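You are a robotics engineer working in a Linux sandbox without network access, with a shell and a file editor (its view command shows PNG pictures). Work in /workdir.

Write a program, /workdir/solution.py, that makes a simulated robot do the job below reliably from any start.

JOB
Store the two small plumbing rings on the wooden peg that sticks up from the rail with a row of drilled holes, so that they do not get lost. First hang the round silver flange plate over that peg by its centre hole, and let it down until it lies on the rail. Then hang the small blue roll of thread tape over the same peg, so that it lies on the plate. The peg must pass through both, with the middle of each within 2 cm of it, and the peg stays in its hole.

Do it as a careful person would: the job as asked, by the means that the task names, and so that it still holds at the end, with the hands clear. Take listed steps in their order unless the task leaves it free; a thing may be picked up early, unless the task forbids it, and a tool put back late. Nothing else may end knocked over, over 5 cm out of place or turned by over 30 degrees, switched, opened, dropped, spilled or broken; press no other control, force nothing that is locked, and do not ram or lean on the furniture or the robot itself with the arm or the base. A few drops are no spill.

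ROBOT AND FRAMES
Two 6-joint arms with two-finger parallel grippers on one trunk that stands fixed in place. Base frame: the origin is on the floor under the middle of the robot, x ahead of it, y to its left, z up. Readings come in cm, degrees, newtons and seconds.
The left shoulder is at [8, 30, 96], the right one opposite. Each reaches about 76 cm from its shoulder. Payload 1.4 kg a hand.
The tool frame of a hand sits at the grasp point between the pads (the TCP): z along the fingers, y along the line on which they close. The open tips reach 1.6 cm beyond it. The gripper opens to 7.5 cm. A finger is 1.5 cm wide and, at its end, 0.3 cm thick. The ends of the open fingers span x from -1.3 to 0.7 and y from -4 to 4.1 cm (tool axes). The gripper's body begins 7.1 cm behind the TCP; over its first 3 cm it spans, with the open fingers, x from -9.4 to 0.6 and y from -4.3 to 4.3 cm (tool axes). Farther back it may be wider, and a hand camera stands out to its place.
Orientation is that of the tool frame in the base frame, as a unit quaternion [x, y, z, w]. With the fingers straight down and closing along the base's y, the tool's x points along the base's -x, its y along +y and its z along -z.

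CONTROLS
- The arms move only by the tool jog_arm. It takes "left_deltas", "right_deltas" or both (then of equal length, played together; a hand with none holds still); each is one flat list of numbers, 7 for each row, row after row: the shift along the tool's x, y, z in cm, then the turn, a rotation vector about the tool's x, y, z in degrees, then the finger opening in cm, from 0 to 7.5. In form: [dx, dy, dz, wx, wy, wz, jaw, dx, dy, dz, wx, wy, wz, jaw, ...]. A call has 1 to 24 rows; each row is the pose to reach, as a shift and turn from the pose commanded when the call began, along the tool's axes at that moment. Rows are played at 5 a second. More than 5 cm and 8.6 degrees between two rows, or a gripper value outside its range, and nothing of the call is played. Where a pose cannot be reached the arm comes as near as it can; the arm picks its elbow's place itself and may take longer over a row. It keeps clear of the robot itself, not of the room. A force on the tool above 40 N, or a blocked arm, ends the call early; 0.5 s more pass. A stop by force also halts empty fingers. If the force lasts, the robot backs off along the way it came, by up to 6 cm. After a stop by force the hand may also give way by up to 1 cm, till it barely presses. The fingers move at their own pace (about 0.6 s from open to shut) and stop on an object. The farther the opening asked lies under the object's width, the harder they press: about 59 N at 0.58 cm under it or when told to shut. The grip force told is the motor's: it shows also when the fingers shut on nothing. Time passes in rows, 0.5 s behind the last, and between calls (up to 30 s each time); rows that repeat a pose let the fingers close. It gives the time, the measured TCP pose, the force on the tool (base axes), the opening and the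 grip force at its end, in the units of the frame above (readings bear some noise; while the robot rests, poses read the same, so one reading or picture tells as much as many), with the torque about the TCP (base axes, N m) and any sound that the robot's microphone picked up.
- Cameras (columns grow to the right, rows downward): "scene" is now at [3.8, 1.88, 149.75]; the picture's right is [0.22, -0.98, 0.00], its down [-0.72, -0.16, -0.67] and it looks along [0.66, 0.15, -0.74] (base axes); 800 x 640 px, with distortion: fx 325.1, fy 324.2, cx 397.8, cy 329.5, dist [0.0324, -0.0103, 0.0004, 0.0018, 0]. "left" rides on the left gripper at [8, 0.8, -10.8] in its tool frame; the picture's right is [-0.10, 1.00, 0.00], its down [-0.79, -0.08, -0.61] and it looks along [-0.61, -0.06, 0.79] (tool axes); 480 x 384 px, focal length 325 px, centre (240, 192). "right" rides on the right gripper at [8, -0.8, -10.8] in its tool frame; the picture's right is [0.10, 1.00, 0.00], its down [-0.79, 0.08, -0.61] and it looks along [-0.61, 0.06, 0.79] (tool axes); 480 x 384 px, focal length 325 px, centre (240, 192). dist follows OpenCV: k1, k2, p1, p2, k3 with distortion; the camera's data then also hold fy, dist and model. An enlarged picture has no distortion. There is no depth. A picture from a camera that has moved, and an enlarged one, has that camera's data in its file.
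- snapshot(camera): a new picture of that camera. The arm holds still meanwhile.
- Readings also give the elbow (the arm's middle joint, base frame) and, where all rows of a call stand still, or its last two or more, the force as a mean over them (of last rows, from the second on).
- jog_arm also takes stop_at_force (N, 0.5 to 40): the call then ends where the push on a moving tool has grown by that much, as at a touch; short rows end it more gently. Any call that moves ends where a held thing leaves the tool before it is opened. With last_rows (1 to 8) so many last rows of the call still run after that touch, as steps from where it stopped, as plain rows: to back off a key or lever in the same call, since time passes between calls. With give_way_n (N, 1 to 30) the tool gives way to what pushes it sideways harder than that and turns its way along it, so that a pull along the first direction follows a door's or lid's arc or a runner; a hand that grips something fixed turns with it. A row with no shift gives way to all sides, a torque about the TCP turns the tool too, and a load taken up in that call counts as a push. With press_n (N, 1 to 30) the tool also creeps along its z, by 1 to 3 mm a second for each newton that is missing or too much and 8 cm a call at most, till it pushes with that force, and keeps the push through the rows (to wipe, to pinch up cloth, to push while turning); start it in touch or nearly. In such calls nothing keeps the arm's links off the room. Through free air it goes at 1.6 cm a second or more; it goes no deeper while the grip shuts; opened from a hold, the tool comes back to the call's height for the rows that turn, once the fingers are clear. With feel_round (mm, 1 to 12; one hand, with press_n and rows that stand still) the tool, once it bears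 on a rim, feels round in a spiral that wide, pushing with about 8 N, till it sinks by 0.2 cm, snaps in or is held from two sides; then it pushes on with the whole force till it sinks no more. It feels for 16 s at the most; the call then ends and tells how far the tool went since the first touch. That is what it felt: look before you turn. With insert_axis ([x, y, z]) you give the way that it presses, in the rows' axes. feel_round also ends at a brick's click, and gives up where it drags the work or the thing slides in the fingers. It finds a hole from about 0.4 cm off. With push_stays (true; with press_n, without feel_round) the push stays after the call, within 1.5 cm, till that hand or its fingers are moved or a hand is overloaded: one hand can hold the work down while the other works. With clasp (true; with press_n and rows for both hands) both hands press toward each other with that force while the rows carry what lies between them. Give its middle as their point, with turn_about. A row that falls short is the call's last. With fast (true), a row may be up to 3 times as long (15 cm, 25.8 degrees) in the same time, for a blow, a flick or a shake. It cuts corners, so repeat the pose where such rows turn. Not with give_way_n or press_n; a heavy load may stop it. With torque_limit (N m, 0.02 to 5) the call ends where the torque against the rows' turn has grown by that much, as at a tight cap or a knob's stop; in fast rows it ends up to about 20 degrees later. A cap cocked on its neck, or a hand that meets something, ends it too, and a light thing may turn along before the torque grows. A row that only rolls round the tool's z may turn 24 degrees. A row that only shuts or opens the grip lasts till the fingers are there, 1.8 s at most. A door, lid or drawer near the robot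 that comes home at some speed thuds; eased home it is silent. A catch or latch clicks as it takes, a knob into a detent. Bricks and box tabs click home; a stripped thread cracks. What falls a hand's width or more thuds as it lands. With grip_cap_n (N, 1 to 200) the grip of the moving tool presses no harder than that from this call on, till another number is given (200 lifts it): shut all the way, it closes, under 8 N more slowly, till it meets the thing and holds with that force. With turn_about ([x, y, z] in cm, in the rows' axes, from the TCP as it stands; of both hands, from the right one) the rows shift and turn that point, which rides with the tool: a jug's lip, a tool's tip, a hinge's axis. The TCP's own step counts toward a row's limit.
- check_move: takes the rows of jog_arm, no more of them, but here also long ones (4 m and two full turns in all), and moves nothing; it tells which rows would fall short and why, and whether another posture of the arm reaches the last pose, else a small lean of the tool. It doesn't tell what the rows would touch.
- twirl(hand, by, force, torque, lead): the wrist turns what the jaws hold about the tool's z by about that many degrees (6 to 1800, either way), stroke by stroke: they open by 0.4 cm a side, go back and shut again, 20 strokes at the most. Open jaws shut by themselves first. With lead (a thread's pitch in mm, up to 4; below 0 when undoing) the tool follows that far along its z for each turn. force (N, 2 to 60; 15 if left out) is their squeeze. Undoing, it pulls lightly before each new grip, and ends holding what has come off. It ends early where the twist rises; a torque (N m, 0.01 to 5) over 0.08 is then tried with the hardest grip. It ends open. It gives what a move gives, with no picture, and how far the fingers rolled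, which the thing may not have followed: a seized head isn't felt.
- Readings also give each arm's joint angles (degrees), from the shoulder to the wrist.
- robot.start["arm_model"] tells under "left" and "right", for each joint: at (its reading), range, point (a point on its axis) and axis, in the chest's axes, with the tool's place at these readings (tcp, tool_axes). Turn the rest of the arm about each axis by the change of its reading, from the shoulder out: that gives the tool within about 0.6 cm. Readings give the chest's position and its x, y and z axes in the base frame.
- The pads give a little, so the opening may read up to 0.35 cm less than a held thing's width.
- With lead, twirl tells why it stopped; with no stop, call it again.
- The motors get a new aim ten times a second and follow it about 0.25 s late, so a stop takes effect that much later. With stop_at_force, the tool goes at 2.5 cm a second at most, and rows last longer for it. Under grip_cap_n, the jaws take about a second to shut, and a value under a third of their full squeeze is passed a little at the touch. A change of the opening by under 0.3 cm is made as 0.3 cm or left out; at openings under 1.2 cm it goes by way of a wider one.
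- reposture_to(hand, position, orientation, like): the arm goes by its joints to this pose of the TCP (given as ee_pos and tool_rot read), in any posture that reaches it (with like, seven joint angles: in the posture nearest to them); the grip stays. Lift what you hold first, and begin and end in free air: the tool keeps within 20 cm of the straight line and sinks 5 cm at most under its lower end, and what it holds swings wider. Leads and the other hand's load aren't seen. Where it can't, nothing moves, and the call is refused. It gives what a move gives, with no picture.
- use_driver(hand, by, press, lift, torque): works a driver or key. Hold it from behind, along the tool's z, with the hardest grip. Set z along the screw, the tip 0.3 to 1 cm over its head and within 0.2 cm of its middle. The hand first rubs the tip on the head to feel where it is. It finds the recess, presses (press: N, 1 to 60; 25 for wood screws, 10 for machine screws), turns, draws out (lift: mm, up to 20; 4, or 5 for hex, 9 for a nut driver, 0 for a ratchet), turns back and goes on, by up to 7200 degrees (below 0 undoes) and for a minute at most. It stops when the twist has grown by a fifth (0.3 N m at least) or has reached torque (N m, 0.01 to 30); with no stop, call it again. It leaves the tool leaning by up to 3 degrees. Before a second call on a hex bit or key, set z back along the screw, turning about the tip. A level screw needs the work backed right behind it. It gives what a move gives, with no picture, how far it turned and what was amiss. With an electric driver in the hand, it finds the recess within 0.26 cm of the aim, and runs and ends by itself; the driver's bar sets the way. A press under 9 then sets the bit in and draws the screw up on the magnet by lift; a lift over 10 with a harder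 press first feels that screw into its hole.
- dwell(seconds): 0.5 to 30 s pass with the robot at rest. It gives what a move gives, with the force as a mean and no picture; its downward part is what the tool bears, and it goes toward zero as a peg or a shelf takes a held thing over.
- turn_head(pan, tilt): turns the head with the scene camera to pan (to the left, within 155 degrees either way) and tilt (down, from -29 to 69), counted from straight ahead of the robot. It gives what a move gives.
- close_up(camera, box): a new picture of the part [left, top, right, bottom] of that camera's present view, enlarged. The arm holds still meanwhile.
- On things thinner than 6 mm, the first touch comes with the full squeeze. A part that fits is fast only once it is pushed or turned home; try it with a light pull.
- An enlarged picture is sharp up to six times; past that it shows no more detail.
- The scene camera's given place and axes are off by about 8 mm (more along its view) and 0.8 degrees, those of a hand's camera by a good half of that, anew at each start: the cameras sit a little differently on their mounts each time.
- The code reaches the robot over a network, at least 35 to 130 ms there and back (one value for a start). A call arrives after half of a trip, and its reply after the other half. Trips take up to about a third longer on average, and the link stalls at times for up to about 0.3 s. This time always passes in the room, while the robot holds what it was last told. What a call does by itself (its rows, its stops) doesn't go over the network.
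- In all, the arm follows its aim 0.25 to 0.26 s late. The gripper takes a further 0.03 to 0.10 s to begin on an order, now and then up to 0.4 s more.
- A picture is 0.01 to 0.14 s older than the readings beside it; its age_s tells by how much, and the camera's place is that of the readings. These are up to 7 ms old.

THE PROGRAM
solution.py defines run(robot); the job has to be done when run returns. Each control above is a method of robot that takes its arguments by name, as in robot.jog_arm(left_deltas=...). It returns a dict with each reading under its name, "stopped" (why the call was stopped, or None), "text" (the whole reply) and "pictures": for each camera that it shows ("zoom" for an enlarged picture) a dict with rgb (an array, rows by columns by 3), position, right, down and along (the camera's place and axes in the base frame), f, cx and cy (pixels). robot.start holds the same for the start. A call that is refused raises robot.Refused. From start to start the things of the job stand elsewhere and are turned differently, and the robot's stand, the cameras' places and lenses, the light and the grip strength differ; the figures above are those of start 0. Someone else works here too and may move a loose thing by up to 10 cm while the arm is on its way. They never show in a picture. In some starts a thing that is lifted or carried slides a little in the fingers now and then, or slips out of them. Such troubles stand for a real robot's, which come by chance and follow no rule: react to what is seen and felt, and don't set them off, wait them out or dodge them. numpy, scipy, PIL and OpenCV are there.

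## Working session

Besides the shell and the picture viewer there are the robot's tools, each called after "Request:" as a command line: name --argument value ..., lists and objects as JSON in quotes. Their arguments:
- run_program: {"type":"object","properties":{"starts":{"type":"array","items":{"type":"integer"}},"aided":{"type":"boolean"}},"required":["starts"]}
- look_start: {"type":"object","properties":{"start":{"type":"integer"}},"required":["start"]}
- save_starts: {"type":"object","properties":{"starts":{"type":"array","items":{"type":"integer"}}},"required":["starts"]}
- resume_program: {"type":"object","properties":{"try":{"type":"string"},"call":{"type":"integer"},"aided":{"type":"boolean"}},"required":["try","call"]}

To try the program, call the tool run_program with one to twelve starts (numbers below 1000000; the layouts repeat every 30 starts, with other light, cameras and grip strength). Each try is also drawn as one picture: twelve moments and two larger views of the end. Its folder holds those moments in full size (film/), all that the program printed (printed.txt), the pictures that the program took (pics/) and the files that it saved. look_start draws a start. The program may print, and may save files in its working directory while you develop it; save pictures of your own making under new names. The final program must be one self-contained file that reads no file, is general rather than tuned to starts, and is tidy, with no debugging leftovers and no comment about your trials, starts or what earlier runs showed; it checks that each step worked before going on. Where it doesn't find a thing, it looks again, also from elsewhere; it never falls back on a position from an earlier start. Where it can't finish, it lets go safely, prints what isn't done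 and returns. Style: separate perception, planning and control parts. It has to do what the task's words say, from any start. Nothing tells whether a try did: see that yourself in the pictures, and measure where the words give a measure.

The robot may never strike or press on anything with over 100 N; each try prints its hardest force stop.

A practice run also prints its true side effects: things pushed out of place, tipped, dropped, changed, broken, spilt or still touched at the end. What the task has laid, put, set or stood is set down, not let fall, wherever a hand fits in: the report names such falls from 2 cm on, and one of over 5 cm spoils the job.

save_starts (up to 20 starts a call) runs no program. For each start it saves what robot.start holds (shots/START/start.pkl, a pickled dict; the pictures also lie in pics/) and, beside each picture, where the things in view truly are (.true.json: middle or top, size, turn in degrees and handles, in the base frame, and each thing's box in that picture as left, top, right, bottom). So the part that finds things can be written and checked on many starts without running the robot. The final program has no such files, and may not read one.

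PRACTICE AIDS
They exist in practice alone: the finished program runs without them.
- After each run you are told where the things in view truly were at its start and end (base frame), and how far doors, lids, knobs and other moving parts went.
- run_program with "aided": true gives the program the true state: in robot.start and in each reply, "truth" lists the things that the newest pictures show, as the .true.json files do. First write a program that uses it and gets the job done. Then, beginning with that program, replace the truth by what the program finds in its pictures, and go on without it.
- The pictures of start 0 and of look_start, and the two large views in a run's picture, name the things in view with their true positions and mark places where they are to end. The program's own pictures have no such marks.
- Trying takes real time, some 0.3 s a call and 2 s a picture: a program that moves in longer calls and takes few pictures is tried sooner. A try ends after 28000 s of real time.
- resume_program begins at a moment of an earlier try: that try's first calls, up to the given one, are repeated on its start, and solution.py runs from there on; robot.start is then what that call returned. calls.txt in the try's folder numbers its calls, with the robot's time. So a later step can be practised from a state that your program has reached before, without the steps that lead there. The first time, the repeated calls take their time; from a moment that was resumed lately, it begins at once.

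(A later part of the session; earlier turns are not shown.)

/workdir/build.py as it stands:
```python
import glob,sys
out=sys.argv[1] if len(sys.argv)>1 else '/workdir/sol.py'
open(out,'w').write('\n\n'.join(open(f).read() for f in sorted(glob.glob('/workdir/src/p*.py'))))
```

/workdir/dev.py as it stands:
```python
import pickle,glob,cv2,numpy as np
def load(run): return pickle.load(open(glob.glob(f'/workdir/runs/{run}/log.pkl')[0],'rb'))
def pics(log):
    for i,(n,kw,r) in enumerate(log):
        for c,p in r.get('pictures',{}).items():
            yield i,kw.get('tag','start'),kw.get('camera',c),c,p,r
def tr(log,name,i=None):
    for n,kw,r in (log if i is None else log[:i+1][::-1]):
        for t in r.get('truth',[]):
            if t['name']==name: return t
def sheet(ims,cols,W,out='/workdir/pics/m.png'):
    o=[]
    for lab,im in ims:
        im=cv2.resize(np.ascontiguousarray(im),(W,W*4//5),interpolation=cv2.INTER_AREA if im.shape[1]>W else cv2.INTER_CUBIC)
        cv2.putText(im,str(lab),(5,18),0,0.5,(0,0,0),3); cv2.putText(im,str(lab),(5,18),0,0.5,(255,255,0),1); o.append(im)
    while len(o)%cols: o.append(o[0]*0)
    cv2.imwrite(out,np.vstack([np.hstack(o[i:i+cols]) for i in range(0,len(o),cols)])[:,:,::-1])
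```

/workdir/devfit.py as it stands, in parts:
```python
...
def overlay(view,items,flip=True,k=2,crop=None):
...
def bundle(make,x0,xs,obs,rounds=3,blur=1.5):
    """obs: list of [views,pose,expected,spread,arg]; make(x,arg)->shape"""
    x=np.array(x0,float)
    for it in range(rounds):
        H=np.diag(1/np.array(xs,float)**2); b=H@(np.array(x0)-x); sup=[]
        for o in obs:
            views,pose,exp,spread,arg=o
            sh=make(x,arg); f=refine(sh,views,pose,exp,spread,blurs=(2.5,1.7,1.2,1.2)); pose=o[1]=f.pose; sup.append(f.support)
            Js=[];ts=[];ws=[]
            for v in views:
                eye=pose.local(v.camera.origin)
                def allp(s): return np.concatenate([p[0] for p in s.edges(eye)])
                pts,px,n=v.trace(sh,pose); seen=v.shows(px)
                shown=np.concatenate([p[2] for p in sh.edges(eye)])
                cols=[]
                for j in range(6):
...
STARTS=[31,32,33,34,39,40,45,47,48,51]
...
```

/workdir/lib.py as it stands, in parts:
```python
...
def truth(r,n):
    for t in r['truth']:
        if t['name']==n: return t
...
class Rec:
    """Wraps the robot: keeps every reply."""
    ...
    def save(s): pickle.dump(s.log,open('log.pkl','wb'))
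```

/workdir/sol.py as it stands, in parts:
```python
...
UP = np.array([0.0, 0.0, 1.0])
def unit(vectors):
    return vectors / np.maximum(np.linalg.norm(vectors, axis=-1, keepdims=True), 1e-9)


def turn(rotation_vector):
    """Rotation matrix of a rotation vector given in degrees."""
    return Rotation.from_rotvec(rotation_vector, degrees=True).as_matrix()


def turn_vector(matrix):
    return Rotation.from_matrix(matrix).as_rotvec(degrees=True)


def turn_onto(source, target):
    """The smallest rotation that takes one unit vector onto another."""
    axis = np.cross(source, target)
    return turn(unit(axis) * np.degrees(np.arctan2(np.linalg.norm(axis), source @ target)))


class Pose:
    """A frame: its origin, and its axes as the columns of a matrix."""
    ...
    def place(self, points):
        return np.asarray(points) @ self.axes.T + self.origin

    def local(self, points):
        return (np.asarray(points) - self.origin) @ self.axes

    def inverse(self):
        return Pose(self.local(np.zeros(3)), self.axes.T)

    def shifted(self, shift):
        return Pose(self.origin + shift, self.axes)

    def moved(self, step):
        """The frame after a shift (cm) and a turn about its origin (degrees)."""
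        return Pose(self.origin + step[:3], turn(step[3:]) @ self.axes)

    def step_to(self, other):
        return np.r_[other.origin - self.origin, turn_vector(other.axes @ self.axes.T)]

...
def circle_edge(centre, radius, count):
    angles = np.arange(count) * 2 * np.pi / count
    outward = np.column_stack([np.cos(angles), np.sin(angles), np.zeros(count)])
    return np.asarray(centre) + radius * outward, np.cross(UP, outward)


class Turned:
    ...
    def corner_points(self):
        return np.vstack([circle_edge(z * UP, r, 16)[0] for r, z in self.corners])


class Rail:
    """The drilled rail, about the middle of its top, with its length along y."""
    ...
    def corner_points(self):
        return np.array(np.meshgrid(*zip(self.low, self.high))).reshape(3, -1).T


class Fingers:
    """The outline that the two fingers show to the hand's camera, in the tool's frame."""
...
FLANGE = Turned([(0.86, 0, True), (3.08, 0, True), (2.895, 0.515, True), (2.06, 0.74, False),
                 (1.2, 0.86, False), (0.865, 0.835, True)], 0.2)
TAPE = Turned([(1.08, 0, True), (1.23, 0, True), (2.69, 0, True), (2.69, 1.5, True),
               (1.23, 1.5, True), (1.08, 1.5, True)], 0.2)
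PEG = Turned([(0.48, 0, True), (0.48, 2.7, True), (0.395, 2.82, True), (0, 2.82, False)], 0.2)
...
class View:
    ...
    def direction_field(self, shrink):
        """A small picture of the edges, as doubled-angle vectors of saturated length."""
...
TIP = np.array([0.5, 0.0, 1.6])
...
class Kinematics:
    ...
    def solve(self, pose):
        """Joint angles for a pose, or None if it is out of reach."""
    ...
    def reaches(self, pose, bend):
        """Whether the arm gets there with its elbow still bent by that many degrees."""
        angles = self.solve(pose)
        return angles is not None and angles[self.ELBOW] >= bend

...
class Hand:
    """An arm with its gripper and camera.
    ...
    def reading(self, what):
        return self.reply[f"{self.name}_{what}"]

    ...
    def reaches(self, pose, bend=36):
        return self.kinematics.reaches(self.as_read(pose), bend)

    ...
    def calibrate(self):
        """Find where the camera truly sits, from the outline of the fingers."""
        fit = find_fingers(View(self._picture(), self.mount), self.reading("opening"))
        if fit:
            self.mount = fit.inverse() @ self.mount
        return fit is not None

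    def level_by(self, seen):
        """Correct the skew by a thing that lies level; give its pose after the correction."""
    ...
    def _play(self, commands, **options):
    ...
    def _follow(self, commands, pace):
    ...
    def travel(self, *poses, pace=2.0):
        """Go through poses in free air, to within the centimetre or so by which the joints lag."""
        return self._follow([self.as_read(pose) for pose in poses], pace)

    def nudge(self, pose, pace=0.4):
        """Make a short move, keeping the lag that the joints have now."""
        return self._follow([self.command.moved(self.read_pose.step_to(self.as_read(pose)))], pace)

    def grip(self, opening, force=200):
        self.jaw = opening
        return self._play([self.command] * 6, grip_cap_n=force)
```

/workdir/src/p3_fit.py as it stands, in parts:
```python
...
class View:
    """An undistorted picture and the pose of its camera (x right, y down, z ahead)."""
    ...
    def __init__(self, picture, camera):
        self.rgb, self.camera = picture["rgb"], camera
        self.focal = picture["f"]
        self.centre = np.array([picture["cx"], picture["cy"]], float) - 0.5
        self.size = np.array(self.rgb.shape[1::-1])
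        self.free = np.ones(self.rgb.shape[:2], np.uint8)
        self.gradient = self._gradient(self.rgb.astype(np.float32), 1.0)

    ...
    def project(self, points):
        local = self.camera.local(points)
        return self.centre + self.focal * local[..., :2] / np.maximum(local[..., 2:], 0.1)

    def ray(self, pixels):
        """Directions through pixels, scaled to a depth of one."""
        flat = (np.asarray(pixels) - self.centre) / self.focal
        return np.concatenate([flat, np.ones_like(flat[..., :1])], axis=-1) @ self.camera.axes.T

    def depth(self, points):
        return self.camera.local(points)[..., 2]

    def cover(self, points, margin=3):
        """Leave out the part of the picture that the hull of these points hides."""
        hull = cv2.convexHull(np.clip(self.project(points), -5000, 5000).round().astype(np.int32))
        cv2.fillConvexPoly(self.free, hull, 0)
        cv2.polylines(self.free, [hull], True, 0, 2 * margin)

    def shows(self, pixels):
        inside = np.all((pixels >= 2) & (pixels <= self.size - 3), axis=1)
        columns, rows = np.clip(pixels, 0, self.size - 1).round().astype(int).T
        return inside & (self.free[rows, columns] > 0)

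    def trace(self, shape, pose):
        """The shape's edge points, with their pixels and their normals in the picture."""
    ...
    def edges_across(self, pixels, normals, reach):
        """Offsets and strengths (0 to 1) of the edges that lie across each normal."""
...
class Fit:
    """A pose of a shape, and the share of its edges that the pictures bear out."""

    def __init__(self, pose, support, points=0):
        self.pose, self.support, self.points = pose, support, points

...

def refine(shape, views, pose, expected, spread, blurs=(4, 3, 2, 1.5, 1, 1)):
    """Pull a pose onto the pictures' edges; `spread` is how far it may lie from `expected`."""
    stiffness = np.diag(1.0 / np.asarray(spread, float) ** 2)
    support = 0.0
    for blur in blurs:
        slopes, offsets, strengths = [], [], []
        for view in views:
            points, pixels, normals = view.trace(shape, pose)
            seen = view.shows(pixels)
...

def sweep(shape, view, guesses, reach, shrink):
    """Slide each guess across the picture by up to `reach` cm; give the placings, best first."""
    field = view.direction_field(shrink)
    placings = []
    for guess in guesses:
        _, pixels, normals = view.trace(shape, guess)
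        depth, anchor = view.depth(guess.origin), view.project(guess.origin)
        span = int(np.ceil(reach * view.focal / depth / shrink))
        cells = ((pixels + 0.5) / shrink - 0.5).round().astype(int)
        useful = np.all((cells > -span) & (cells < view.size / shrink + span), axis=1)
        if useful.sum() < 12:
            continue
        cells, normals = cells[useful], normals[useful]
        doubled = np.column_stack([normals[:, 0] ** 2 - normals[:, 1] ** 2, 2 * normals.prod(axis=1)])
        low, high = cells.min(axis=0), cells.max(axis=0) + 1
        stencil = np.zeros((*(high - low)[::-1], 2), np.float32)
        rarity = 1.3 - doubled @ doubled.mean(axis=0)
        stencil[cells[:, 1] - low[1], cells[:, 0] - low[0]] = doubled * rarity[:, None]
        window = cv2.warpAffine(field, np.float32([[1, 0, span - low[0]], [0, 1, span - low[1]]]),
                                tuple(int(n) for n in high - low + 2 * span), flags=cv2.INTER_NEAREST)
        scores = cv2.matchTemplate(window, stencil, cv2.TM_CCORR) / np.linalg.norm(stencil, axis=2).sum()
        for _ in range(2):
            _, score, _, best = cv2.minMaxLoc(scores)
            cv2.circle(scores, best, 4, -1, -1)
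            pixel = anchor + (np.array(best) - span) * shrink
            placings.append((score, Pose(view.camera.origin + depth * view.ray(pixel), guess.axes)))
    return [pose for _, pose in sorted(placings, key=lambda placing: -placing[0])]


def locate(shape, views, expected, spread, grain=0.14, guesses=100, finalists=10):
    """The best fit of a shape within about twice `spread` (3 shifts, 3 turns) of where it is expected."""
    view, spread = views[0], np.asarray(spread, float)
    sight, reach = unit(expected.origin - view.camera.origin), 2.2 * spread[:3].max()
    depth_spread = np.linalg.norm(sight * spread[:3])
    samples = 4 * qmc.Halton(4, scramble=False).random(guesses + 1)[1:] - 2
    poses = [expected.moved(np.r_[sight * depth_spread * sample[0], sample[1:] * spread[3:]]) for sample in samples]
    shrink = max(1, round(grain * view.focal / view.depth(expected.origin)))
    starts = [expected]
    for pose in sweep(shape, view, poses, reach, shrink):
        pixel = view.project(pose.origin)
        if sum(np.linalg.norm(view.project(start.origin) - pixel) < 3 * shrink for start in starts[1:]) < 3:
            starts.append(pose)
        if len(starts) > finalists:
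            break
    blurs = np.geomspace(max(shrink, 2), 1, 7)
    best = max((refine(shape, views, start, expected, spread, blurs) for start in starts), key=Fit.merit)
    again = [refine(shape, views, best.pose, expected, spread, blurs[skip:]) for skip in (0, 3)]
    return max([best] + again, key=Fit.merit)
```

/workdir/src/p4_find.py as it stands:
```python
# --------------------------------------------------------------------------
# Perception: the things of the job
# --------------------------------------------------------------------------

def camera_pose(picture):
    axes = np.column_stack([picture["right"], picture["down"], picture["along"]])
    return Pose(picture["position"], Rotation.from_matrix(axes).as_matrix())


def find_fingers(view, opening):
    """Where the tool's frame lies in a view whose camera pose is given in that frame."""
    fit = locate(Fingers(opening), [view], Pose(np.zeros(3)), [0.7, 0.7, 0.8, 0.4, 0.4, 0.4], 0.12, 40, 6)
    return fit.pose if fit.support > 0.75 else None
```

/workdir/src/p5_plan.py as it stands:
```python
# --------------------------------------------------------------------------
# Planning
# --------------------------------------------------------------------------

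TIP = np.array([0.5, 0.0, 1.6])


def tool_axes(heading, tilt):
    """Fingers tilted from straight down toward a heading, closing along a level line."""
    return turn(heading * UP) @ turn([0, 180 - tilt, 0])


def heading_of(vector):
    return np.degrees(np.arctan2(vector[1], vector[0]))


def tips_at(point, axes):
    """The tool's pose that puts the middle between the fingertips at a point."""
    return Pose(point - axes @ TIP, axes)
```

```bash
cd /workdir; cat > t3.py <<'E'
from dev import *
log=load('014_start33')
ims=[(f"{i} {[t['centre'] for t in r['truth'] if t['name']=='pipe flange']}",p['rgb'][::-1,::-1]) for i,t,cam,c,p,r in pics(log) if c=='left'][2:5]
sheet(ims,3,480)
E
python t3.py
python - <<'E'
s=open('/workdir/src/p3_fit.py').read()
i=s.index('def locate(')
s=s[:i]+'''def distinct(view, poses, apart, count):
    """The first poses of a list, but no more than three on the same spot of the picture."""
    chosen, pixels = [], []
    for pose in poses:
        pixel = view.project(pose.origin)
        if sum(np.linalg.norm(other - pixel) < apart for other in pixels) < 3:
            chosen.append(pose)
            pixels.append(pixel)
            if len(chosen) == count:
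                break
    return chosen


def locate(shape, view, expected, spread, grain=0.14, guesses=100, finalists=10):
    """The best fit of a shape within about twice `spread` (3 shifts, 3 turns) of where it is expected."""
    spread = np.asarray(spread, float)
    sight = unit(expected.origin - view.camera.origin)
    samples = 4 * qmc.Halton(4, scramble=False).random(guesses + 1)[1:] - 2
    poses = [expected.moved(np.r_[sight * np.linalg.norm(sight * spread[:3]) * sample[0], sample[1:] * spread[3:]])
             for sample in samples]
    shrink = max(1, round(grain * view.focal / max(view.depth(expected.origin), 5)))
    starts = distinct(view, sweep(shape, view, poses, 2.2 * spread[:3].max(), shrink), 3 * shrink, finalists)
    blurs = np.geomspace(max(shrink, 2), 1, 7)
    best = max((refine(shape, view, start, expected, spread, blurs) for start in [expected] + starts), key=Fit.merit)
    again = [refine(shape, view, best.pose, expected, spread, blurs[skip:]) for skip in (0, 3)]
    return max([best] + again, key=Fit.merit)
'''
a=s.index('def refine('); b=s.index('def sweep(')
s=s[:a]+'''def refine(shape, view, pose, expected, spread, blurs=(3, 2, 1.5, 1, 1)):
    """Pull a pose onto the picture's edges; `spread` is how far it may lie from `expected`."""
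    stiffness = np.diag(1.0 / np.asarray(spread, float) ** 2)
    for blur in blurs:
        points, pixels, normals = view.trace(shape, pose)
        seen = view.shows(pixels) & (view.depth(points) > 3)
        if seen.sum() < 12:
            return Fit(pose, 0.0, 0)
        points, pixels, normals = points[seen], pixels[seen], normals[seen]
        pull = np.column_stack([normals * view.focal, -np.sum(normals * (pixels - view.centre), axis=1)])
        pull = (pull / view.depth(points)[:, None]) @ view.camera.axes.T
        slopes = np.hstack([pull, np.radians(np.cross(points - pose.origin, pull))])
        offsets, strengths = view.edges_across(pixels, normals, int(3 * blur) + 1)
        step, away = np.zeros(6), expected.step_to(pose)
        for _ in range(5):
            match = strengths * np.exp(-0.5 * ((offsets - (slopes @ step)[:, None]) / blur) ** 2)
            mass = match.sum(axis=1)
            target = np.sum(match * offsets, axis=1) / (mass + 1e-9)
            weighted = slopes.T * (mass / (mass + 0.3) / (2 * blur) ** 2)
            step = np.linalg.solve(weighted @ slopes + stiffness, weighted @ target - stiffness @ away)
        pose = pose.moved(step)
    return Fit(pose, match.max(axis=1).mean(), len(points))


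'''+s[b:]
s=s.replace("def __init__(self, pose, support, points=0):","def __init__(self, pose, support, points):")
s=s.replace('''    def cover(self''','''    def from_above(self, middle, half_size, pixels_per_cm):
        """The picture as the same camera would take it looking straight down, round a point."""
        camera = Pose(self.camera.origin, [[0, -1, 0], [-1, 0, 0], [0, 0, -1]])
        offset, size = camera.local(middle), (2 * pixels_per_cm * np.array(half_size[::-1])).astype(int)
        cx, cy = size / 2 - pixels_per_cm * offset[:2]
        picture = {"rgb": np.zeros((size[1], size[0], 3), np.uint8), "f": pixels_per_cm * offset[2], "cx": cx, "cy": cy}
        cells = np.dstack(np.meshgrid(np.arange(size[0]), np.arange(size[1])))
        source = self.project(camera.origin + 100 * View(picture, camera).ray(cells)).astype(np.float32)
        picture["rgb"] = cv2.remap(self.rgb, source, None, cv2.INTER_LINEAR, borderMode=cv2.BORDER_REPLICATE)
        view = View(picture, camera)
        view.free = cv2.remap(self.free, source, None, cv2.INTER_NEAREST)
        return view

    def colours(self, points):
        columns, rows = np.clip(self.project(points), 0, self.size - 1).round().astype(int).T
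        return self.rgb[rows, columns].astype(float)

    def cover(self''')
open('/workdir/src/p3_fit.py','w').write(s)
s=open('/workdir/src/p4_find.py').read().replace("[view]","view")
s+='''

def is_blue(view, shape, pose):
    """Whether a ring's upper face is blue."""
    face = shape.height if pose.axes[2, 2] > 0 else 0.0
    red, _, blue = view.colours(pose.place(circle_edge(face * UP, 0.7 * shape.radius, 24)[0])).T
    return np.mean(blue > 1.5 * red + 10) > 0.5


def dark_holes(view, pose):
    """Which of the rail's holes look open."""
    open_holes = []
    for hole in Rail.HOLES:
        inside, around = (view.colours(pose.place(circle_edge([0, hole, 0], radius, 12)[0])).mean()
                          for radius in (0.2, 1.3))
        if inside < 0.72 * around:
            open_holes.append(hole)
    return open_holes


def search_bench(shape, view, middle, half_size, orientations, count):
    """Fits of a shape anywhere round `middle` at about that height, best first."""
    above = view.from_above(middle, half_size, 10)
    xs, ys = (np.linspace(-half, half, 2 * int(np.ceil(half / 12)) + 1)[1::2] for half in half_size)
    guesses = [Pose(middle + [x, y, 0], axes) for x in xs for y in ys for axes in orientations]
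    starts = distinct(above, sweep(shape, above, guesses, 13, 2), 10, count)
    fits = [refine(shape, view, start, start, [3, 3, 2, 1.5, 1.5, 4]) for start in starts]
    return sorted(fits, key=Fit.merit, reverse=True)
'''
open('/workdir/src/p4_find.py','w').write(s)
E
python build.py
sed -i 's/locate(Fingers(r\[.left_opening.\]),\[v\]/locate(Fingers(r["left_opening"]),v/; s/f=refine(sh,views,pose/f=refine(sh,views[0],pose/' devfit.py
cat > t12.py <<'E'
from devfit import *
import time
for s in STARTS:
    log=load(f'010_start{s}'); p=log[4][2]['pictures']['zoom']; v=View(p,camera_pose(p)); o=[]
    for name,sh,z,ori,n in [('pipe flange',FLANGE,90,[np.eye(3)],18),('thread tape',TAPE,90,[np.eye(3)],18),('dowelled rail',Rail(),93.4,[turn(a*UP) for a in range(-90,90,3)],24)]:
        t0=time.time(); X=np.array(tr(log,name)['centre']); X[2]=z
        F=search_bench(sh,v,np.array([63,8,z]),(20,36),ori,n)
        good=[f for f in F if np.linalg.norm((f.pose.origin-X)[:2])<3]; bad=[f for f in F if f not in good]
        ex=lambda f:(len(dark_holes(v,f.pose)) if z>91 else int(is_blue(v,sh,f.pose)))
        o.append((f"{good[0].support:.2f}/{ex(good[0])} {(good[0].pose.origin-X).round(1)}" if good else 'NONE')+(f" bad {bad[0].support:.2f}/{ex(bad[0])}" if bad else '')+f" {time.time()-t0:.1f}s")
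    print(s,' | '.join(o))
E
python t12.py
```

```text
31 0.79/0 [ 2.6 -0.3 -1.4] bad 0.70/1 0.2s | 0.81/1 [ 2.  -0.3 -0.6] bad 0.45/0 0.2s | 0.72/4 [ 2.7 -0.4 -0.9] bad 0.58/0 2.0s
32 0.82/0 [-0.2  0.2  1.1] bad 0.67/1 0.2s | 0.86/1 [-0.5  0.2  1.6] bad 0.51/0 0.2s | 0.70/4 [-0.3  0.   1.6] bad 0.58/0 2.1s
33 0.80/0 [ 1.1  0.3 -1.1] bad 0.70/1 0.2s | 0.85/1 [ 0.3  0.2 -0.3] bad 0.52/0 0.2s | 0.68/4 [ 1.1  0.3 -1.1] bad 0.56/0 1.9s
34 0.74/0 [-0.3  0.6 -0.3] bad 0.67/1 0.2s | 0.85/1 [-0.6  0.6  0.1] bad 0.38/0 0.2s | 0.73/4 [ 0.1  0.7 -0.5] bad 0.54/3 1.8s
39 0.73/0 [ 1.6  0.1 -0.1] bad 0.71/1 0.2s | 0.84/1 [1.1 0.2 0.6] bad 0.49/0 0.2s | 0.74/4 [1.5 0.1 0.3] bad 0.54/3 2.0s
40 0.78/0 [ 1.8  0.  -1.5] bad 0.69/1 0.2s | 0.86/1 [ 1.2  0.  -1. ] bad 0.52/0 0.2s | 0.70/4 [ 1.5  0.1 -1.3] bad 0.59/0 2.0s
45 0.72/0 [-0.6 -0.  -1. ] bad 0.71/1 0.3s | 0.82/1 [-1.2  0.   0. ] bad 0.48/0 0.2s | 0.73/4 [-0.9 -0.1 -0.2] bad 0.55/0 2.1s
47 0.73/0 [ 1.7 -0.7 -0.5] bad 0.70/1 0.2s | 0.78/1 [ 1.  -0.7  0.4] bad 0.50/0 0.2s | 0.72/4 [ 1.5 -0.7 -0. ] bad 0.54/0 1.8s
48 0.74/0 [ 0.5 -0.9 -0.7] bad 0.71/1 0.2s | 0.87/1 [-0.2 -0.8 -0.1] bad 0.49/0 0.2s | 0.68/4 [ 0.2 -0.8 -0.4] bad 0.55/0 2.1s
51 NONE bad 0.69/1 0.2s | 0.87/1 [-0.2 -1.2 -0.5] bad 0.40/0 0.2s | 0.76/4 [ 0.4 -1.1 -1.1] bad 0.55/3 2.4s
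```

View /workdir/pics/m.png

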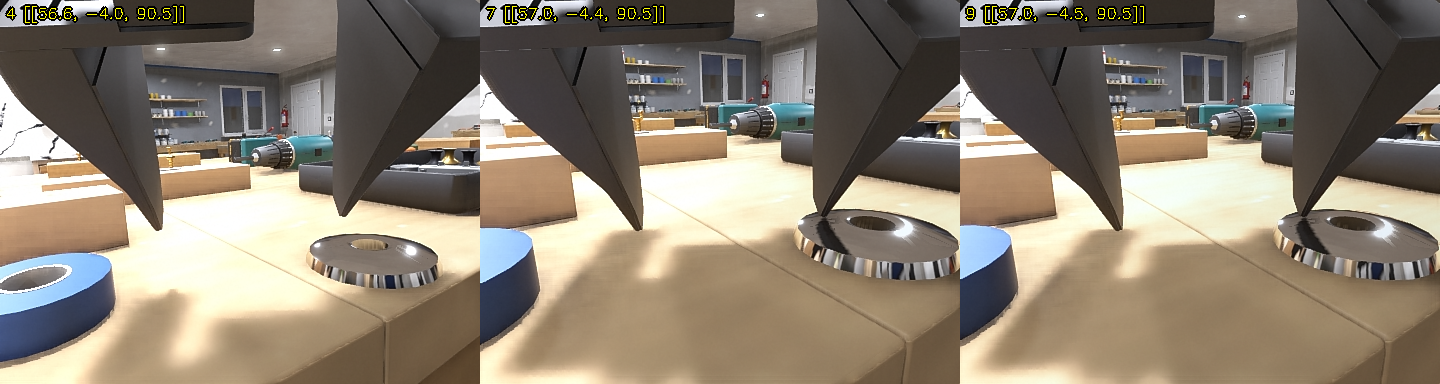

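```bash
cd /workdir; cat > t13.py <<'E'
from devfit import *
ims=[]
for s in (51,45):
    log=load(f'010_start{s}'); p=log[4][2]['pictures']['zoom']; v=View(p,camera_pose(p))
    X=np.array(tr(log,'pipe flange')['centre']); X[2]=90
    a=v.from_above(np.array([63,8,90]),(20,36),10); fld=a.direction_field(2)
    F=search_bench(FLANGE,v,np.array([63,8,90]),(20,36),[np.eye(3)],18)
    print([(round(f.support,2),f.pose.origin.round(0).tolist()) for f in F[:8]])
    ims.append((s,overlay(a,[(FLANGE,f.pose) for f in F],False)))
    f=locate(FLANGE,v,Pose(X),[2,2,2,1,1,1],.2); print(f.support,f.pose.origin-X)
    ims.append((s,overlay(v,[(FLANGE,f.pose)],False,4,(X,6))))
sheet(ims,2,700)
E
python t13.py
```

```text
[(np.float64(0.69), [57.0, 17.0, 86.0]), (np.float64(0.54), [54.0, 16.0, 89.0]), (np.float64(0.37), [49.0, 25.0, 92.0]), (np.float64(0.33), [68.0, -19.0, 91.0]), (np.float64(0.27), [51.0, 40.0, 89.0]), (np.float64(0.26), [79.0, 5.0, 89.0]), (np.float64(0.23), [60.0, -19.0, 91.0]), (np.float64(0.22), [55.0, -19.0, 90.0])]
0.7565744192774196 [ 0.04799669 -1.22475827 -0.65836848]
[(np.float64(0.72), [59.0, -5.0, 89.0]), (np.float64(0.72), [59.0, -5.0, 89.0]), (np.float64(0.71), [59.0, 11.0, 87.0]), (np.float64(0.32), [48.0, 34.0, 90.0]), (np.float64(0.31), [48.0, 34.0, 90.0]), (np.float64(0.3), [63.0, 37.0, 90.0]), (np.float64(0.27), [69.0, 20.0, 90.0]), (np.float64(0.24), [62.0, -24.0, 89.0])]
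0.7163684447598024 [-0.55722295 -0.04780983 -0.97289327]
```

View /workdir/pics/m.png

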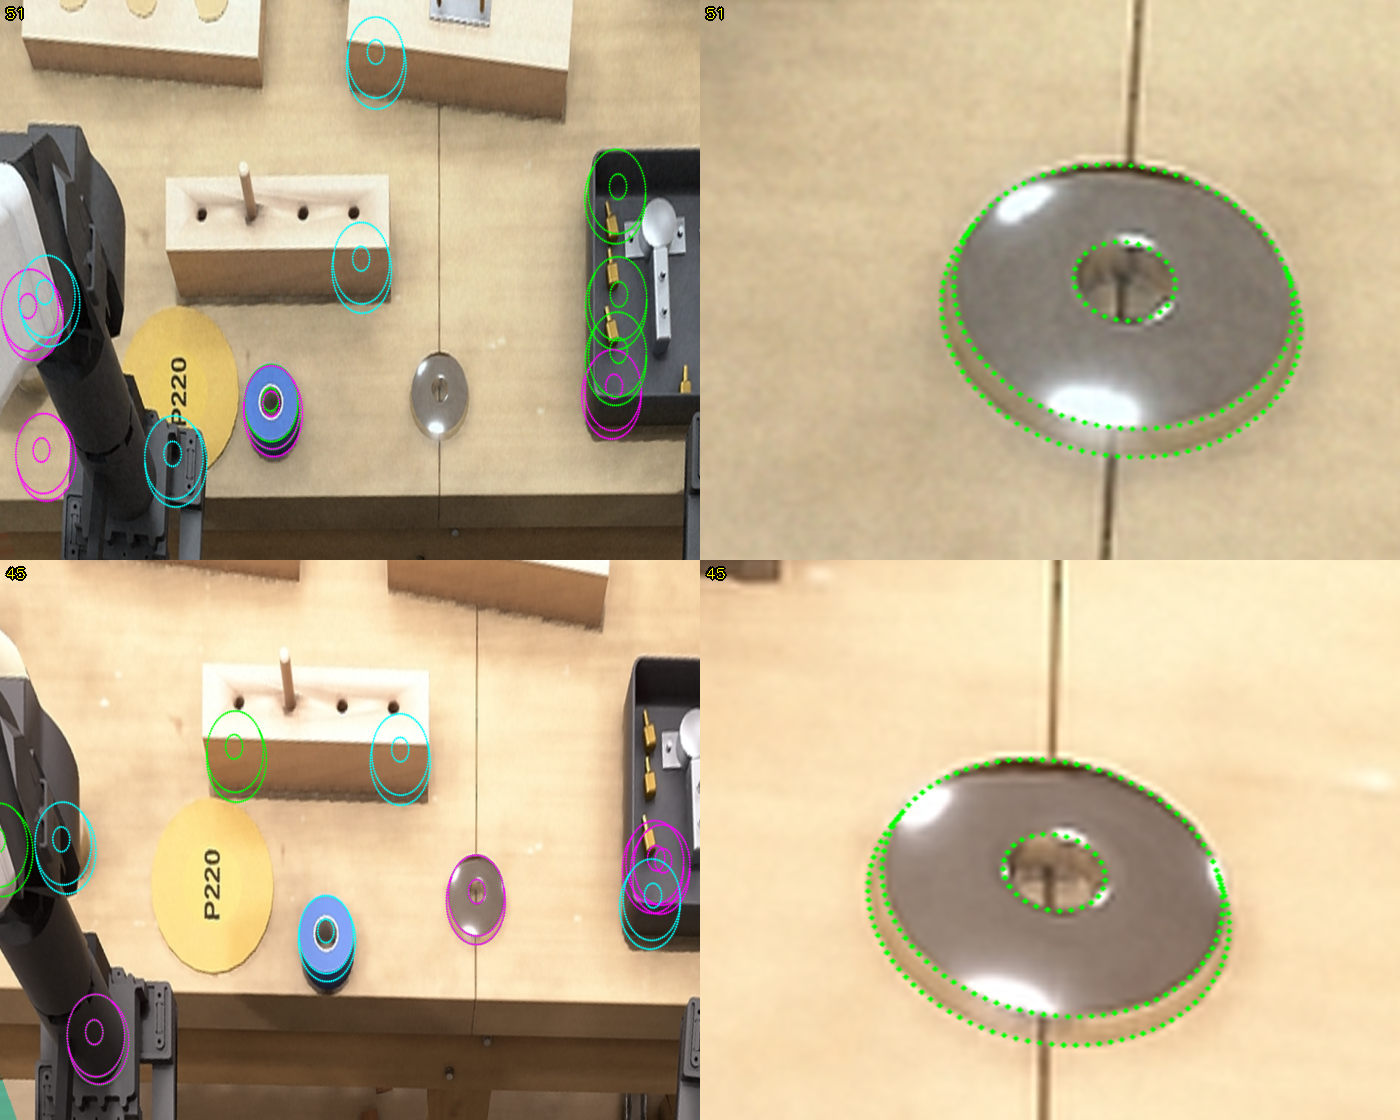

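```bash
cd /workdir; cat > src/p4_find.py <<'E'
# --------------------------------------------------------------------------
# Perception: the things of the job
# --------------------------------------------------------------------------

class Ring:
    """One of the two rings: how it looks, and how it is to be handled."""

    def __init__(self, name, shape, blue, opening, grip_height, grip_force, play):
        self.name, self.shape, self.blue = name, shape, blue
        self.opening, self.grip_height, self.grip_force = opening, grip_height, grip_force
        self.play = play


PLATE = Ring("flange plate", FLANGE, blue=False, opening=7.5, grip_height=0.0, grip_force=5, play=0.15)
ROLL = Ring("roll of tape", TAPE, blue=True, opening=6.9, grip_height=0.45, grip_force=12, play=0.3)

WORK_AREA = (np.array([63.0, 8.0, 90.0]), (20, 36))


def camera_pose(picture):
    axes = np.column_stack([picture["right"], picture["down"], picture["along"]])
    return Pose(picture["position"], Rotation.from_matrix(axes).as_matrix())


def find_fingers(view, opening):
    """Where the tool's frame lies in a view whose camera pose is given in that frame."""
    fit = locate(Fingers(opening), view, Pose(np.zeros(3)), [0.7, 0.7, 0.8, 0.4, 0.4, 0.4], 0.12, 40, 6)
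    return fit.pose if fit.support > 0.75 else None


def looks_blue(view, shape, pose):
    points = np.vstack([circle_edge(z * UP, 0.7 * shape.radius, 24)[0] for z in (0, shape.height)])
    red, _, blue = view.colours(pose.place(points)).T
    return np.mean(blue > 1.5 * red + 10) > 0.45


def is_ring(view, ring, fit):
    return fit.support > 0.5 and fit.points > 50 and looks_blue(view, ring.shape, fit.pose) == ring.blue


def find_ring(view, ring, expected, shift, lean):
    """A ring's pose within some cm and degrees of the expected one, or None."""
    wide = shift > 0.7 or lean > 2.5
    fit = locate(ring.shape, view, expected, [shift] * 3 + [lean, lean, 0.1],
                 guesses=100 if wide else 25, finalists=12 if wide else 4)
    return fit.pose if is_ring(view, ring, fit) else None


def find_rail(view, rail, expected, shift, lean):
    """The rail's pose within some cm and degrees of the expected one, or None."""
    wide = shift > 0.7
    fit = locate(rail, view, expected, [shift] * 3 + [lean, lean, 2 * lean], 0.16,
                 guesses=150 if wide else 25, finalists=15 if wide else 4)
    return fit.pose if fit.support > 0.55 and fit.points > 100 else None


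def open_holes(view, pose):
    """Those of the rail's holes that look dark."""
    def brightness(hole, radius):
        return view.colours(pose.place(circle_edge([0, hole, 0], radius, 12)[0])).mean()
    return [hole for hole in Rail.HOLES if brightness(hole, 0.2) < 0.72 * brightness(hole, 1.3)]


def search_bench(shape, view, middle, half_size, orientations, tile, count):
    """Fits of a shape anywhere round `middle` at about that height, best first."""
    above = view.from_above(middle, half_size, 10)
    xs, ys = (np.linspace(-half, half, 2 * int(np.ceil(2 * half / tile)) + 1)[1::2] for half in half_size)
    guesses = [Pose(middle + [x, y, 0], axes) for x in xs for y in ys for axes in orientations]
    starts = distinct(above, sweep(shape, above, guesses, tile / 2 + 1, 2), 10, count)
    fits = [refine(shape, view, start, start, [3, 3, 2, 1.5, 1.5, 4]) for start in starts]
    return sorted(fits, key=Fit.merit, reverse=True)


class Head:
    """The scene camera."""

    def __init__(self, robot):
        self.robot = robot
        self.picture = robot.start["pictures"]["scene"]

    def face(self, point, pan_offset=0.0):
        sight = point - self.picture["position"]
        self.robot.turn_head(pan=float(np.degrees(np.arctan2(sight[1], sight[0])) + pan_offset),
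                             tilt=float(np.degrees(np.arctan2(-sight[2], np.hypot(*sight[:2])))))
        self.picture = self.robot.snapshot(camera="scene")["pictures"]["scene"]

    def look(self, point, half_width):
        """An enlarged picture of `half_width` cm to either side of a point."""
        whole = View(self.picture, camera_pose(self.picture))
        half = np.minimum(whole.focal * half_width / whole.depth(point) * np.array([1, 0.8]), whole.size / 2)
        middle = np.clip(whole.project(point), half, whole.size - half)
        box = [float(n) for n in np.r_[middle - half, middle + half]]
        picture = self.robot.close_up(camera="scene", box=box)["pictures"]["zoom"]
        return View(picture, camera_pose(picture))

    def find_rail(self, overview):
        """The rail with its peg, and its pose; or None."""
        middle, half_size = WORK_AREA
        headings = [turn(angle * UP) for angle in range(-90, 90, 3)]
        fits = search_bench(Rail(), overview, middle + Rail.HEIGHT * UP, half_size, headings, 24, 24)
        fits = [fit for fit in fits if fit.support > 0.45 and len(open_holes(overview, fit.pose)) >= 2]
        for fit in fits[:2]:
            view = self.look(fit.pose.origin, 17)
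            pose = refine(Rail(), view, fit.pose, fit.pose, [1, 1, 1, 1, 1, 1]).pose
            pegs = [refine(PEG, view, foot, foot, [0.05] * 3 + [1] * 3, (2, 1.5, 1.5))
                    for foot in (pose @ Pose([0, hole, 0]) for hole in Rail.HOLES)]
            best = int(np.argmax([peg.support for peg in pegs]))
            if pegs[best].support > 0.4:
                return Rail(Rail.HOLES[best]), pose
        return None

    def find_ring(self, overview, ring, bench_height):
        """The pose of a ring that lies on the bench or on the rail, or None."""
        middle, half_size = WORK_AREA
        for height in (bench_height, bench_height + Rail.HEIGHT):
            fits = search_bench(ring.shape, overview, np.r_[middle[:2], height], half_size, [np.eye(3)], 12, 48)
            for fit in [fit for fit in fits if is_ring(overview, ring, fit)][:2]:
                view = self.look(fit.pose.origin, 15)
                close = refine(ring.shape, view, fit.pose, fit.pose, [2, 2, 2, 3, 3, 0.1], (4, 3, 2, 1.5, 1, 1))
                if is_ring(view, ring, close):
                    return close.pose
        return None
E
cat >> src/p5_plan.py <<'E'


def hand_points(opening):
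    """Points on the outside of the fingers, the gripper's body and the camera, in the tool's frame."""
    points = []
    for z, far, thickness in ((1.6, -0.5, 0.25), (0.2, -1.8, 0.45), (-1.2, -3.0, 0.75), (-2.9, -4.5, 1.45),
                              (-4.3, -5.5, 2.05), (-7.1, -9.4, 2.5)):
        points += [(x, side * (opening / 2 + y), z)
                   for x in np.linspace(0.55, far, 3) for y in (0, thickness) for side in (-1, 1)]
    camera = np.array(np.meshgrid(*[(-1.5, 0, 1.5)] * 3)).reshape(3, -1).T - [0, 0, 1]
    return np.vstack([points, camera @ turn([0, -37.5, 0]).T + [8, 0.8, -10.8]])


class Layout:
    """Where the things are, in the frame of the hand that works on them."""

    def __init__(self, rail, rail_pose):
        self.rail, self.rail_pose = rail, rail_pose
        self.rings = {}

    @property
    def peg(self):
        return self.rail_pose @ Pose(self.rail.peg_foot)

    @property
    def bench_height(self):
        return self.peg.origin[2] - Rail.HEIGHT

    def clearance(self, points, but=None):
        """The least distance from points to the rail, the peg and the rings other than `but`."""
        def to_cylinder(shape, pose):
            local = pose.local(points)
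            return np.maximum(np.hypot(*local[:, :2].T) - shape.radius, local[:, 2] - shape.height)
        local = self.rail_pose.local(points)
        gaps = [np.maximum(self.rail.low - local, local - self.rail.high).max(axis=1), to_cylinder(PEG, self.peg)]
        gaps += [to_cylinder(ring.shape, pose) for ring, pose in self.rings.items() if ring is not but]
        return np.min(gaps)


def plan_grasp(hand, layout, ring):
    """The tool's axes for taking a ring by its rim: within reach and clear of the rest; or None."""
    point = layout.rings[ring].origin + ring.grip_height * UP
    radial = heading_of(point - hand.kinematics.shoulder)
    points, options = hand_points(ring.opening), []
    for offset in np.arange(-40, 41, 5):
        for tilt in (46, 49, 42, 37, 31):
            pose = tips_at(point, tool_axes(radial + offset, tilt))
            gap = layout.clearance(pose.place(points), but=ring)
            if gap > 0.1:
                options.append((abs(offset) / 10 + abs(tilt - 46) / 3 + 5 * max(1.3 - gap, 0), pose))
    for _, pose in sorted(options, key=lambda option: option[0]):
        if hand.reaches(pose, 40) and hand.reaches(pose.shifted(2 * UP), 33):
            return pose.axes
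    return None


def plan_hanging(hand, layout, least_tilt):
    """Heading and tilt of the tool with which the hand gets well over the peg; or None."""
    point = layout.peg.origin + (PEG.height + 2) * UP
    heading = heading_of(point - hand.kinematics.shoulder)
    for tilt in np.arange(least_tilt, 64):
        if hand.reaches(tips_at(point, tool_axes(heading, tilt)), 38):
            return heading, tilt
    return None


def plan_carry(hand, layout, goal, load=None):
    """Poses from where the hand is to a goal: up first, but no higher than the things on the way need."""
    start, points = hand.pose, hand_points(hand.reading("opening"))
    if load:
        points = np.vstack([points, load[1].place(load[0].shape.corner_points())])
    for lift in np.arange(2.5, 13):
        raised = start.shifted(lift * UP)
        over = goal.shifted(max(raised.origin[2] - goal.origin[2], 0) * UP)
        way = [raised.moved(raised.step_to(over) * share) for share in np.linspace(0, 1, 25)]
        gaps = [layout.clearance(pose.place(points), but=load and load[0]) for pose in way]
        if min(gaps) > min(2.0, gaps[-1] - 0.1):
            break
    return raised, over, goal
E
python build.py
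cat > t12.py <<'E'
from devfit import *
import time
for s in STARTS:
    log=load(f'010_start{s}'); p=log[4][2]['pictures']['zoom']; v=View(p,camera_pose(p)); o=[]
    for name,rg in [('pipe flange',PLATE),('thread tape',ROLL)]:
        t0=time.time(); X=np.array(tr(log,name)['centre']); X[2]=90
        F=[f for f in search_bench(rg.shape,v,np.array([63,8,90]),(20,36),[np.eye(3)],12,48) if is_ring(v,rg,f)]
        o.append(' '.join(f"{f.support:.2f} {(f.pose.origin-X).round(0)}" for f in F[:1]+F[-1:])+f" {time.time()-t0:.1f}s")
    p=log[6][2]['pictures']['zoom']; v=View(p,camera_pose(p)); X=np.array(tr(log,'dowelled rail')['centre'])+[0,0,1.7]
    f=locate(Rail(),v,Pose(X),[1.5,1.5,1.5,1,1,1]); pose=f.pose
    pegs = [refine(PEG, v, foot, foot, [0.05] * 3 + [1] * 3, (2, 1.5, 1.5)).support for foot in (pose @ Pose([0, hole, 0]) for hole in Rail.HOLES)]
    print(s,' | '.join(o),round(f.support,2),np.round(pegs,2),open_holes(v,pose))
E
python t12.py
```

```text
31 0.79 [ 3. -0. -1.] 0.79 [ 3. -0. -1.] 0.9s | 0.81 [ 2. -0. -1.] 0.81 [ 2. -0. -1.] 0.8s 0.7 [0.12 0.12 0.73 0.14] [-7.5, -2.5, 2.5, 7.5]
32 0.82 [-0.  0.  1.] 0.82 [-0.  0.  1.] 0.9s | 0.86 [-0.  0.  2.] 0.85 [-0.  0.  2.] 0.8s 0.69 [0.11 0.1  0.74 0.11] [-7.5, -2.5, 2.5, 7.5]
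33 0.80 [ 1.  0. -1.] 0.80 [ 1.  0. -1.] 0.8s | 0.85 [ 0.  0. -0.] 0.85 [ 0.  0. -0.] 0.8s 0.69 [0.13 0.13 0.74 0.12] [-7.5, -2.5, 2.5, 7.5]
34 0.74 [-0.  1. -0.] 0.74 [-0.  1. -0.] 0.8s | 0.85 [-1.  1.  0.] 0.84 [-1.  1.  0.] 0.8s 0.7 [0.15 0.14 0.76 0.15] [-7.5, -2.5, 2.5, 7.5]
39 0.73 [ 2.  0. -0.] 0.73 [ 2.  0. -0.] 0.8s | 0.84 [1. 0. 1.] 0.83 [1. 0. 1.] 0.8s 0.71 [0.15 0.16 0.76 0.14] [-7.5, -2.5, 2.5, 7.5]
40 0.78 [ 2.  0. -2.] 0.78 [ 2.  0. -2.] 0.9s | 0.85 [ 1.  0. -1.] 0.83 [ 1.  0. -1.] 0.8s 0.71 [0.13 0.13 0.76 0.13] [-7.5, -2.5, 2.5, 7.5]
45 0.72 [-1. -0. -1.] 0.72 [-1. -0. -1.] 0.9s | 0.82 [-1.  0.  0.] 0.82 [-1.  0.  0.] 0.8s 0.68 [0.14 0.13 0.77 0.11] [-7.5, -2.5, 2.5, 7.5]
47 0.73 [ 2. -1. -1.] 0.73 [ 2. -1. -0.] 0.8s | 0.78 [ 1. -1.  0.] 0.77 [ 1. -1.  0.] 0.8s 0.7 [0.17 0.17 0.77 0.16] [-7.5, -2.5, 2.5, 7.5]
48 0.74 [ 1. -1. -1.] 0.74 [ 1. -1. -1.] 0.9s | 0.86 [-0. -1. -0.] 0.86 [-0. -1. -0.] 0.8s 0.69 [0.15 0.13 0.78 0.12] [-7.5, -2.5, 2.5, 7.5]
51 0.76 [ 0. -1. -1.] 0.76 [ 0. -1. -1.] 0.8s | 0.87 [-0. -1. -1.] 0.87 [-0. -1. -1.] 0.8s 0.7 [0.18 0.17 0.77 0.17] [-7.5, -2.5, 2.5, 7.5]
```

```bash
cd /workdir; cat > src/p7_job.py <<'E'
# --------------------------------------------------------------------------
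# Control: the job
# --------------------------------------------------------------------------

class Setback(Exception):
    """A step did not work; the hand is to let go safely and look again."""


def flat(vector):
    return vector * [1, 1, 0]


class Job:
    def __init__(self, robot):
        self.head = Head(robot)
        self.hand = Hand(robot, "left")
        self.layout = None
        self.scene_error = None
        self.held = None

    # ---- looking round

    def park(self):
        rest = self.hand.home.shifted(11 * UP)
        if self.layout is None:
            self.hand.travel(rest, pace=3)
        else:
            self.hand.travel(*plan_carry(self.hand, self.layout, rest), pace=3)

    def survey(self):
        """Find the rail and the rings with the scene camera."""
        self.park()
        overview = self.head.look(WORK_AREA[0], 45)
        found = self.head.find_rail(overview)
        if found is None:
            raise Setback("the rail with the peg is not to be seen")
        layout = Layout(*found)
        for ring in (PLATE, ROLL):
            pose = self.head.find_ring(overview, ring, layout.bench_height)
            if pose is not None:
                layout.rings[ring] = pose
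        if self.scene_error is None:
            self.scene_error = self.measure_scene_error(layout)
        layout.rail_pose = Pose(layout.rail_pose.origin - self.scene_error, upright(layout.rail_pose.axes))
        layout.rings = {ring: Pose(pose.origin - self.scene_error, pose.axes if pose.lean > 7 else None)
                        for ring, pose in layout.rings.items()}
        self.layout = layout

    def measure_scene_error(self, layout):
        """By how much the scene camera and the hand disagree about the peg's place."""
        hand, peg = self.hand, layout.peg.origin
        axes = tool_axes(heading_of(peg - hand.kinematics.shoulder), 47)
        hand.travel(tips_at(peg + (PEG.height + 2.5) * UP - 8 * ahead(axes), axes), pace=3)
        seen = find_rail(hand.look(), layout.rail, layout.rail_pose, 1.5, 2.5)
        if seen is None:
            raise Setback("the hand's camera does not see the rail")
        return peg - hand.level_by(seen).place(layout.rail.peg_foot)

    # ---- taking a ring

    def see_lying(self, ring, shift, lean):
        seen = find_ring(self.hand.look(), ring, self.layout.rings[ring], shift, lean)
        if seen is None:
            raise Setback(f"the {ring.name} is not where it was")
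        self.layout.rings[ring] = self.hand.level_by(seen)
        return self.layout.rings[ring].origin

    def straddle(self, ring):
        """Bring the open fingertips down on either side of a ring."""
        hand = self.hand
        axes = plan_grasp(hand, self.layout, ring)
        if axes is None:
            raise Setback(f"there is no way to the {ring.name}")
        hand.jaw = ring.opening
        centre = self.layout.rings[ring].origin
        hand.travel(*plan_carry(hand, self.layout, tips_at(centre + 4.5 * UP - 2.5 * ahead(axes), axes)), pace=3)
        centre = self.see_lying(ring, 1.5, 2)
        for height in (ring.shape.height + 1.7, ring.shape.height + 0.4, ring.grip_height + 0.35):
            for _ in range(3):
                hand.nudge(tips_at(centre + height * UP, axes))
                centre = self.see_lying(ring, 0.5, 1.2)
                miss = hand.pose.place(TIP) - centre
                if np.linalg.norm(flat(miss)) < 0.2 + 0.1 * height and miss[2] < height + 0.6:
                    break
        return centre, axes
E
cat >> src/p5_plan.py <<'E'


def ahead(axes):
    """The level direction in which a tilted tool points."""
    return unit(axes[:, 2] * [1, 1, 0])


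def upright(axes):
    return turn_onto(axes[:, 2], UP) @ axes
E
python build.py
cat > devrun.py <<'E'
import sys,time; sys.path.insert(0,'/workdir')
from lib import Rec,truth
import sol
from sol import *
np.set_printoptions(linewidth=250,suppress=True,precision=2)
out=open('dbg.txt','w',1)
def P(*a): print(*a,file=out)
TN={'flange plate':'pipe flange','roll of tape':'thread tape'}
def tr(robot,name):
    for n,kw,r in robot.log[::-1]:
        if 'truth' in r:
            t=truth(r,name)
            return (t['centre'],t['tilt']) if t else None
_locate=sol.locate
def loc(*a,**k):
    f=_locate(*a,**k); loc.last=f; return f
sol.locate=loc
def rel(H,p):
    a=ahead(H.pose.axes); d=H.pose.place(TIP)-p; return np.array([d@a,d@np.cross(UP,a),d[2]])
def tilt_roll(H):
    R=H.pose.axes; return np.degrees([np.arccos(-R[2,2]),np.arcsin(R[2,1])])
E
cat > solution.py <<'E'
import sys; sys.path.insert(0,'/workdir')
from devrun import *
def run(robot):
    robot=Rec(robot)
    try: go(robot)
    finally: robot.save()
class J(Job):
    def see_lying(s,ring,*a):
        try: c=Job.see_lying(s,ring,*a)
        except Setback: P('   lost',loc.last.support); raise
        P('   see',round(loc.last.support,2),rel(s.hand,c),tilt_roll(s.hand)); return c
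def go(robot):
    j=J(robot); H=j.hand; H.calibrate(); j.survey(); P(j.scene_error,turn_vector(H.skew),j.layout.peg.origin,[p.origin for p in j.layout.rings.values()])
    for cap,press,fwd in TRIALS:
        robot.tag=f'{cap} {press} {fwd}'; P('TRIAL',robot.tag)
        try: c,ax=j.straddle(PLATE)
        except Setback: j.survey(); c,ax=j.straddle(PLATE)
        def see(tag,exp,sh,le):
            p=find_ring(H.look(),PLATE,exp,sh,le)
            P(' ',tag,round(loc.last.support,2),rel(H,loc.last.pose.origin),round(loc.last.pose.lean,1),tilt_roll(H),H.reading('opening'),H.reading('gripper_force'),H.pose.origin,tr(robot,'pipe flange'))
            return loc.last.pose
        H.nudge(tips_at(c-press*UP+fwd*ahead(ax),ax)); p=see('down',Pose(c),.4,1)
        H.grip(0,cap); H.grip(0,cap); p=see('shut',p,.4,2); held=H.pose.inverse()@p; low=H.pose
        H.nudge(H.pose.shifted((3.5+press)*UP)); see('up  ',H.pose@held,.4,2.4)
        if H.reading('opening')>5:
            a=H.command; lat=ax[:,1]
            H._follow([a.shifted(3*lat),a.shifted(-2*lat),a],1.5); H._play([H.command]*24); see('shook',H.pose@held,.4,2.4)
            for k in range(2): H.nudge(low.shifted(-.1*UP))
        H.grip(7.5)
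TRIALS=[(5,.2,0),(10,.2,0),(3,.2,0),(20,.2,0),(5,1,0)]
E
```

```text
(no output)
```

Request:
run_program --starts '[32]' --aided true

```text
start 32: the program ran to its end; ended at 145 s after 105 calls; force stops 0; side effects: none; picture: runs/015_start32/film.png
truly, at the start (base frame, cm): pipe flange middle [60.0, 5.0, 90.5], turned 0.0 degrees; fitter's bench top top [98.0, 5.0, 90.0], turned 90.0 degrees; thread tape middle [57.7, 20.9, 90.7], turned 95.0 degrees; sanding disc middle [60.5, 32.0, 90.1], turned 0.0 degrees; cabinet knob middle [62.3, -32.0, 91.7], turned 65.0 degrees; cabinet knob middle [61.7, -36.8, 91.7], turned 70.0 degrees; hardware tray middle [66.0, -25.0, 91.5], turned 90.0 degrees; cabinet knob middle [66.8, -32.4, 91.7], turned 93.0 degrees; cabinet knob middle [66.4, -37.1, 91.7], turned 84.0 degrees; cup hinge middle [67.4, -25.4, 91.1], turned -171.0 degrees; wood glue bottle middle [63.0, 47.0, 98.4], turned 60.0 degrees; shelf pin middle [64.3, -12.4, 90.8], turned -163.0 degrees; joining peg middle [70.0, 23.5, 93.7], turned 0.0 degrees; cup hinge middle [67.5, -17.3, 91.1], turned -177.0 degrees; cabinet knob middle [70.8, -32.3, 91.7], turned 95.0 degrees; dowelled rail middle [70.0, 21.0, 91.7], turned 90.0 degrees
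truly, at the end (base frame, cm): pipe flange middle [60.3, 5.4, 90.5], turned -7.0 degrees; fitter's bench top top [98.0, 5.0, 90.0], turned 90.0 degrees; thread tape middle [57.7, 20.9, 90.7], turned 95.0 degrees; shelf pin middle [64.3, -12.4, 90.8], turned -163.0 degrees; dowelled rail middle [70.0, 21.0, 91.7], turned 90.0 degrees; shelf pin middle [68.3, -12.5, 90.8], turned -171.0 degrees; joining peg middle [70.0, 23.5, 93.7], turned 0.0 degrees; shelf pin middle [71.7, -12.4, 90.8], turned -165.0 degrees; cabinet knob middle [62.3, -32.0, 91.7], turned 65.0 degrees; cabinet knob middle [61.7, -36.8, 91.7], turned 70.0 degrees; hinge stile middle [84.0, 3.0, 91.6], turned 84.0 degrees; cup hinge middle [67.5, -17.3, 91.1], turned -177.0 degrees; sanding disc middle [60.5, 32.0, 90.1], turned 0.0 degrees; hardware tray middle [66.0, -25.0, 91.5], turned 90.0 degrees; cabinet knob middle [66.8, -32.4, 91.7], turned 93.0 degrees; cabinet knob middle [66.4, -37.1, 91.7], turned 84.0 degrees
truly, parts that move: hinge stile screw slides from 0 (shut) to 14 (open) mm: 0 at the start, 0 to 0 on the way, 0 at the end
```

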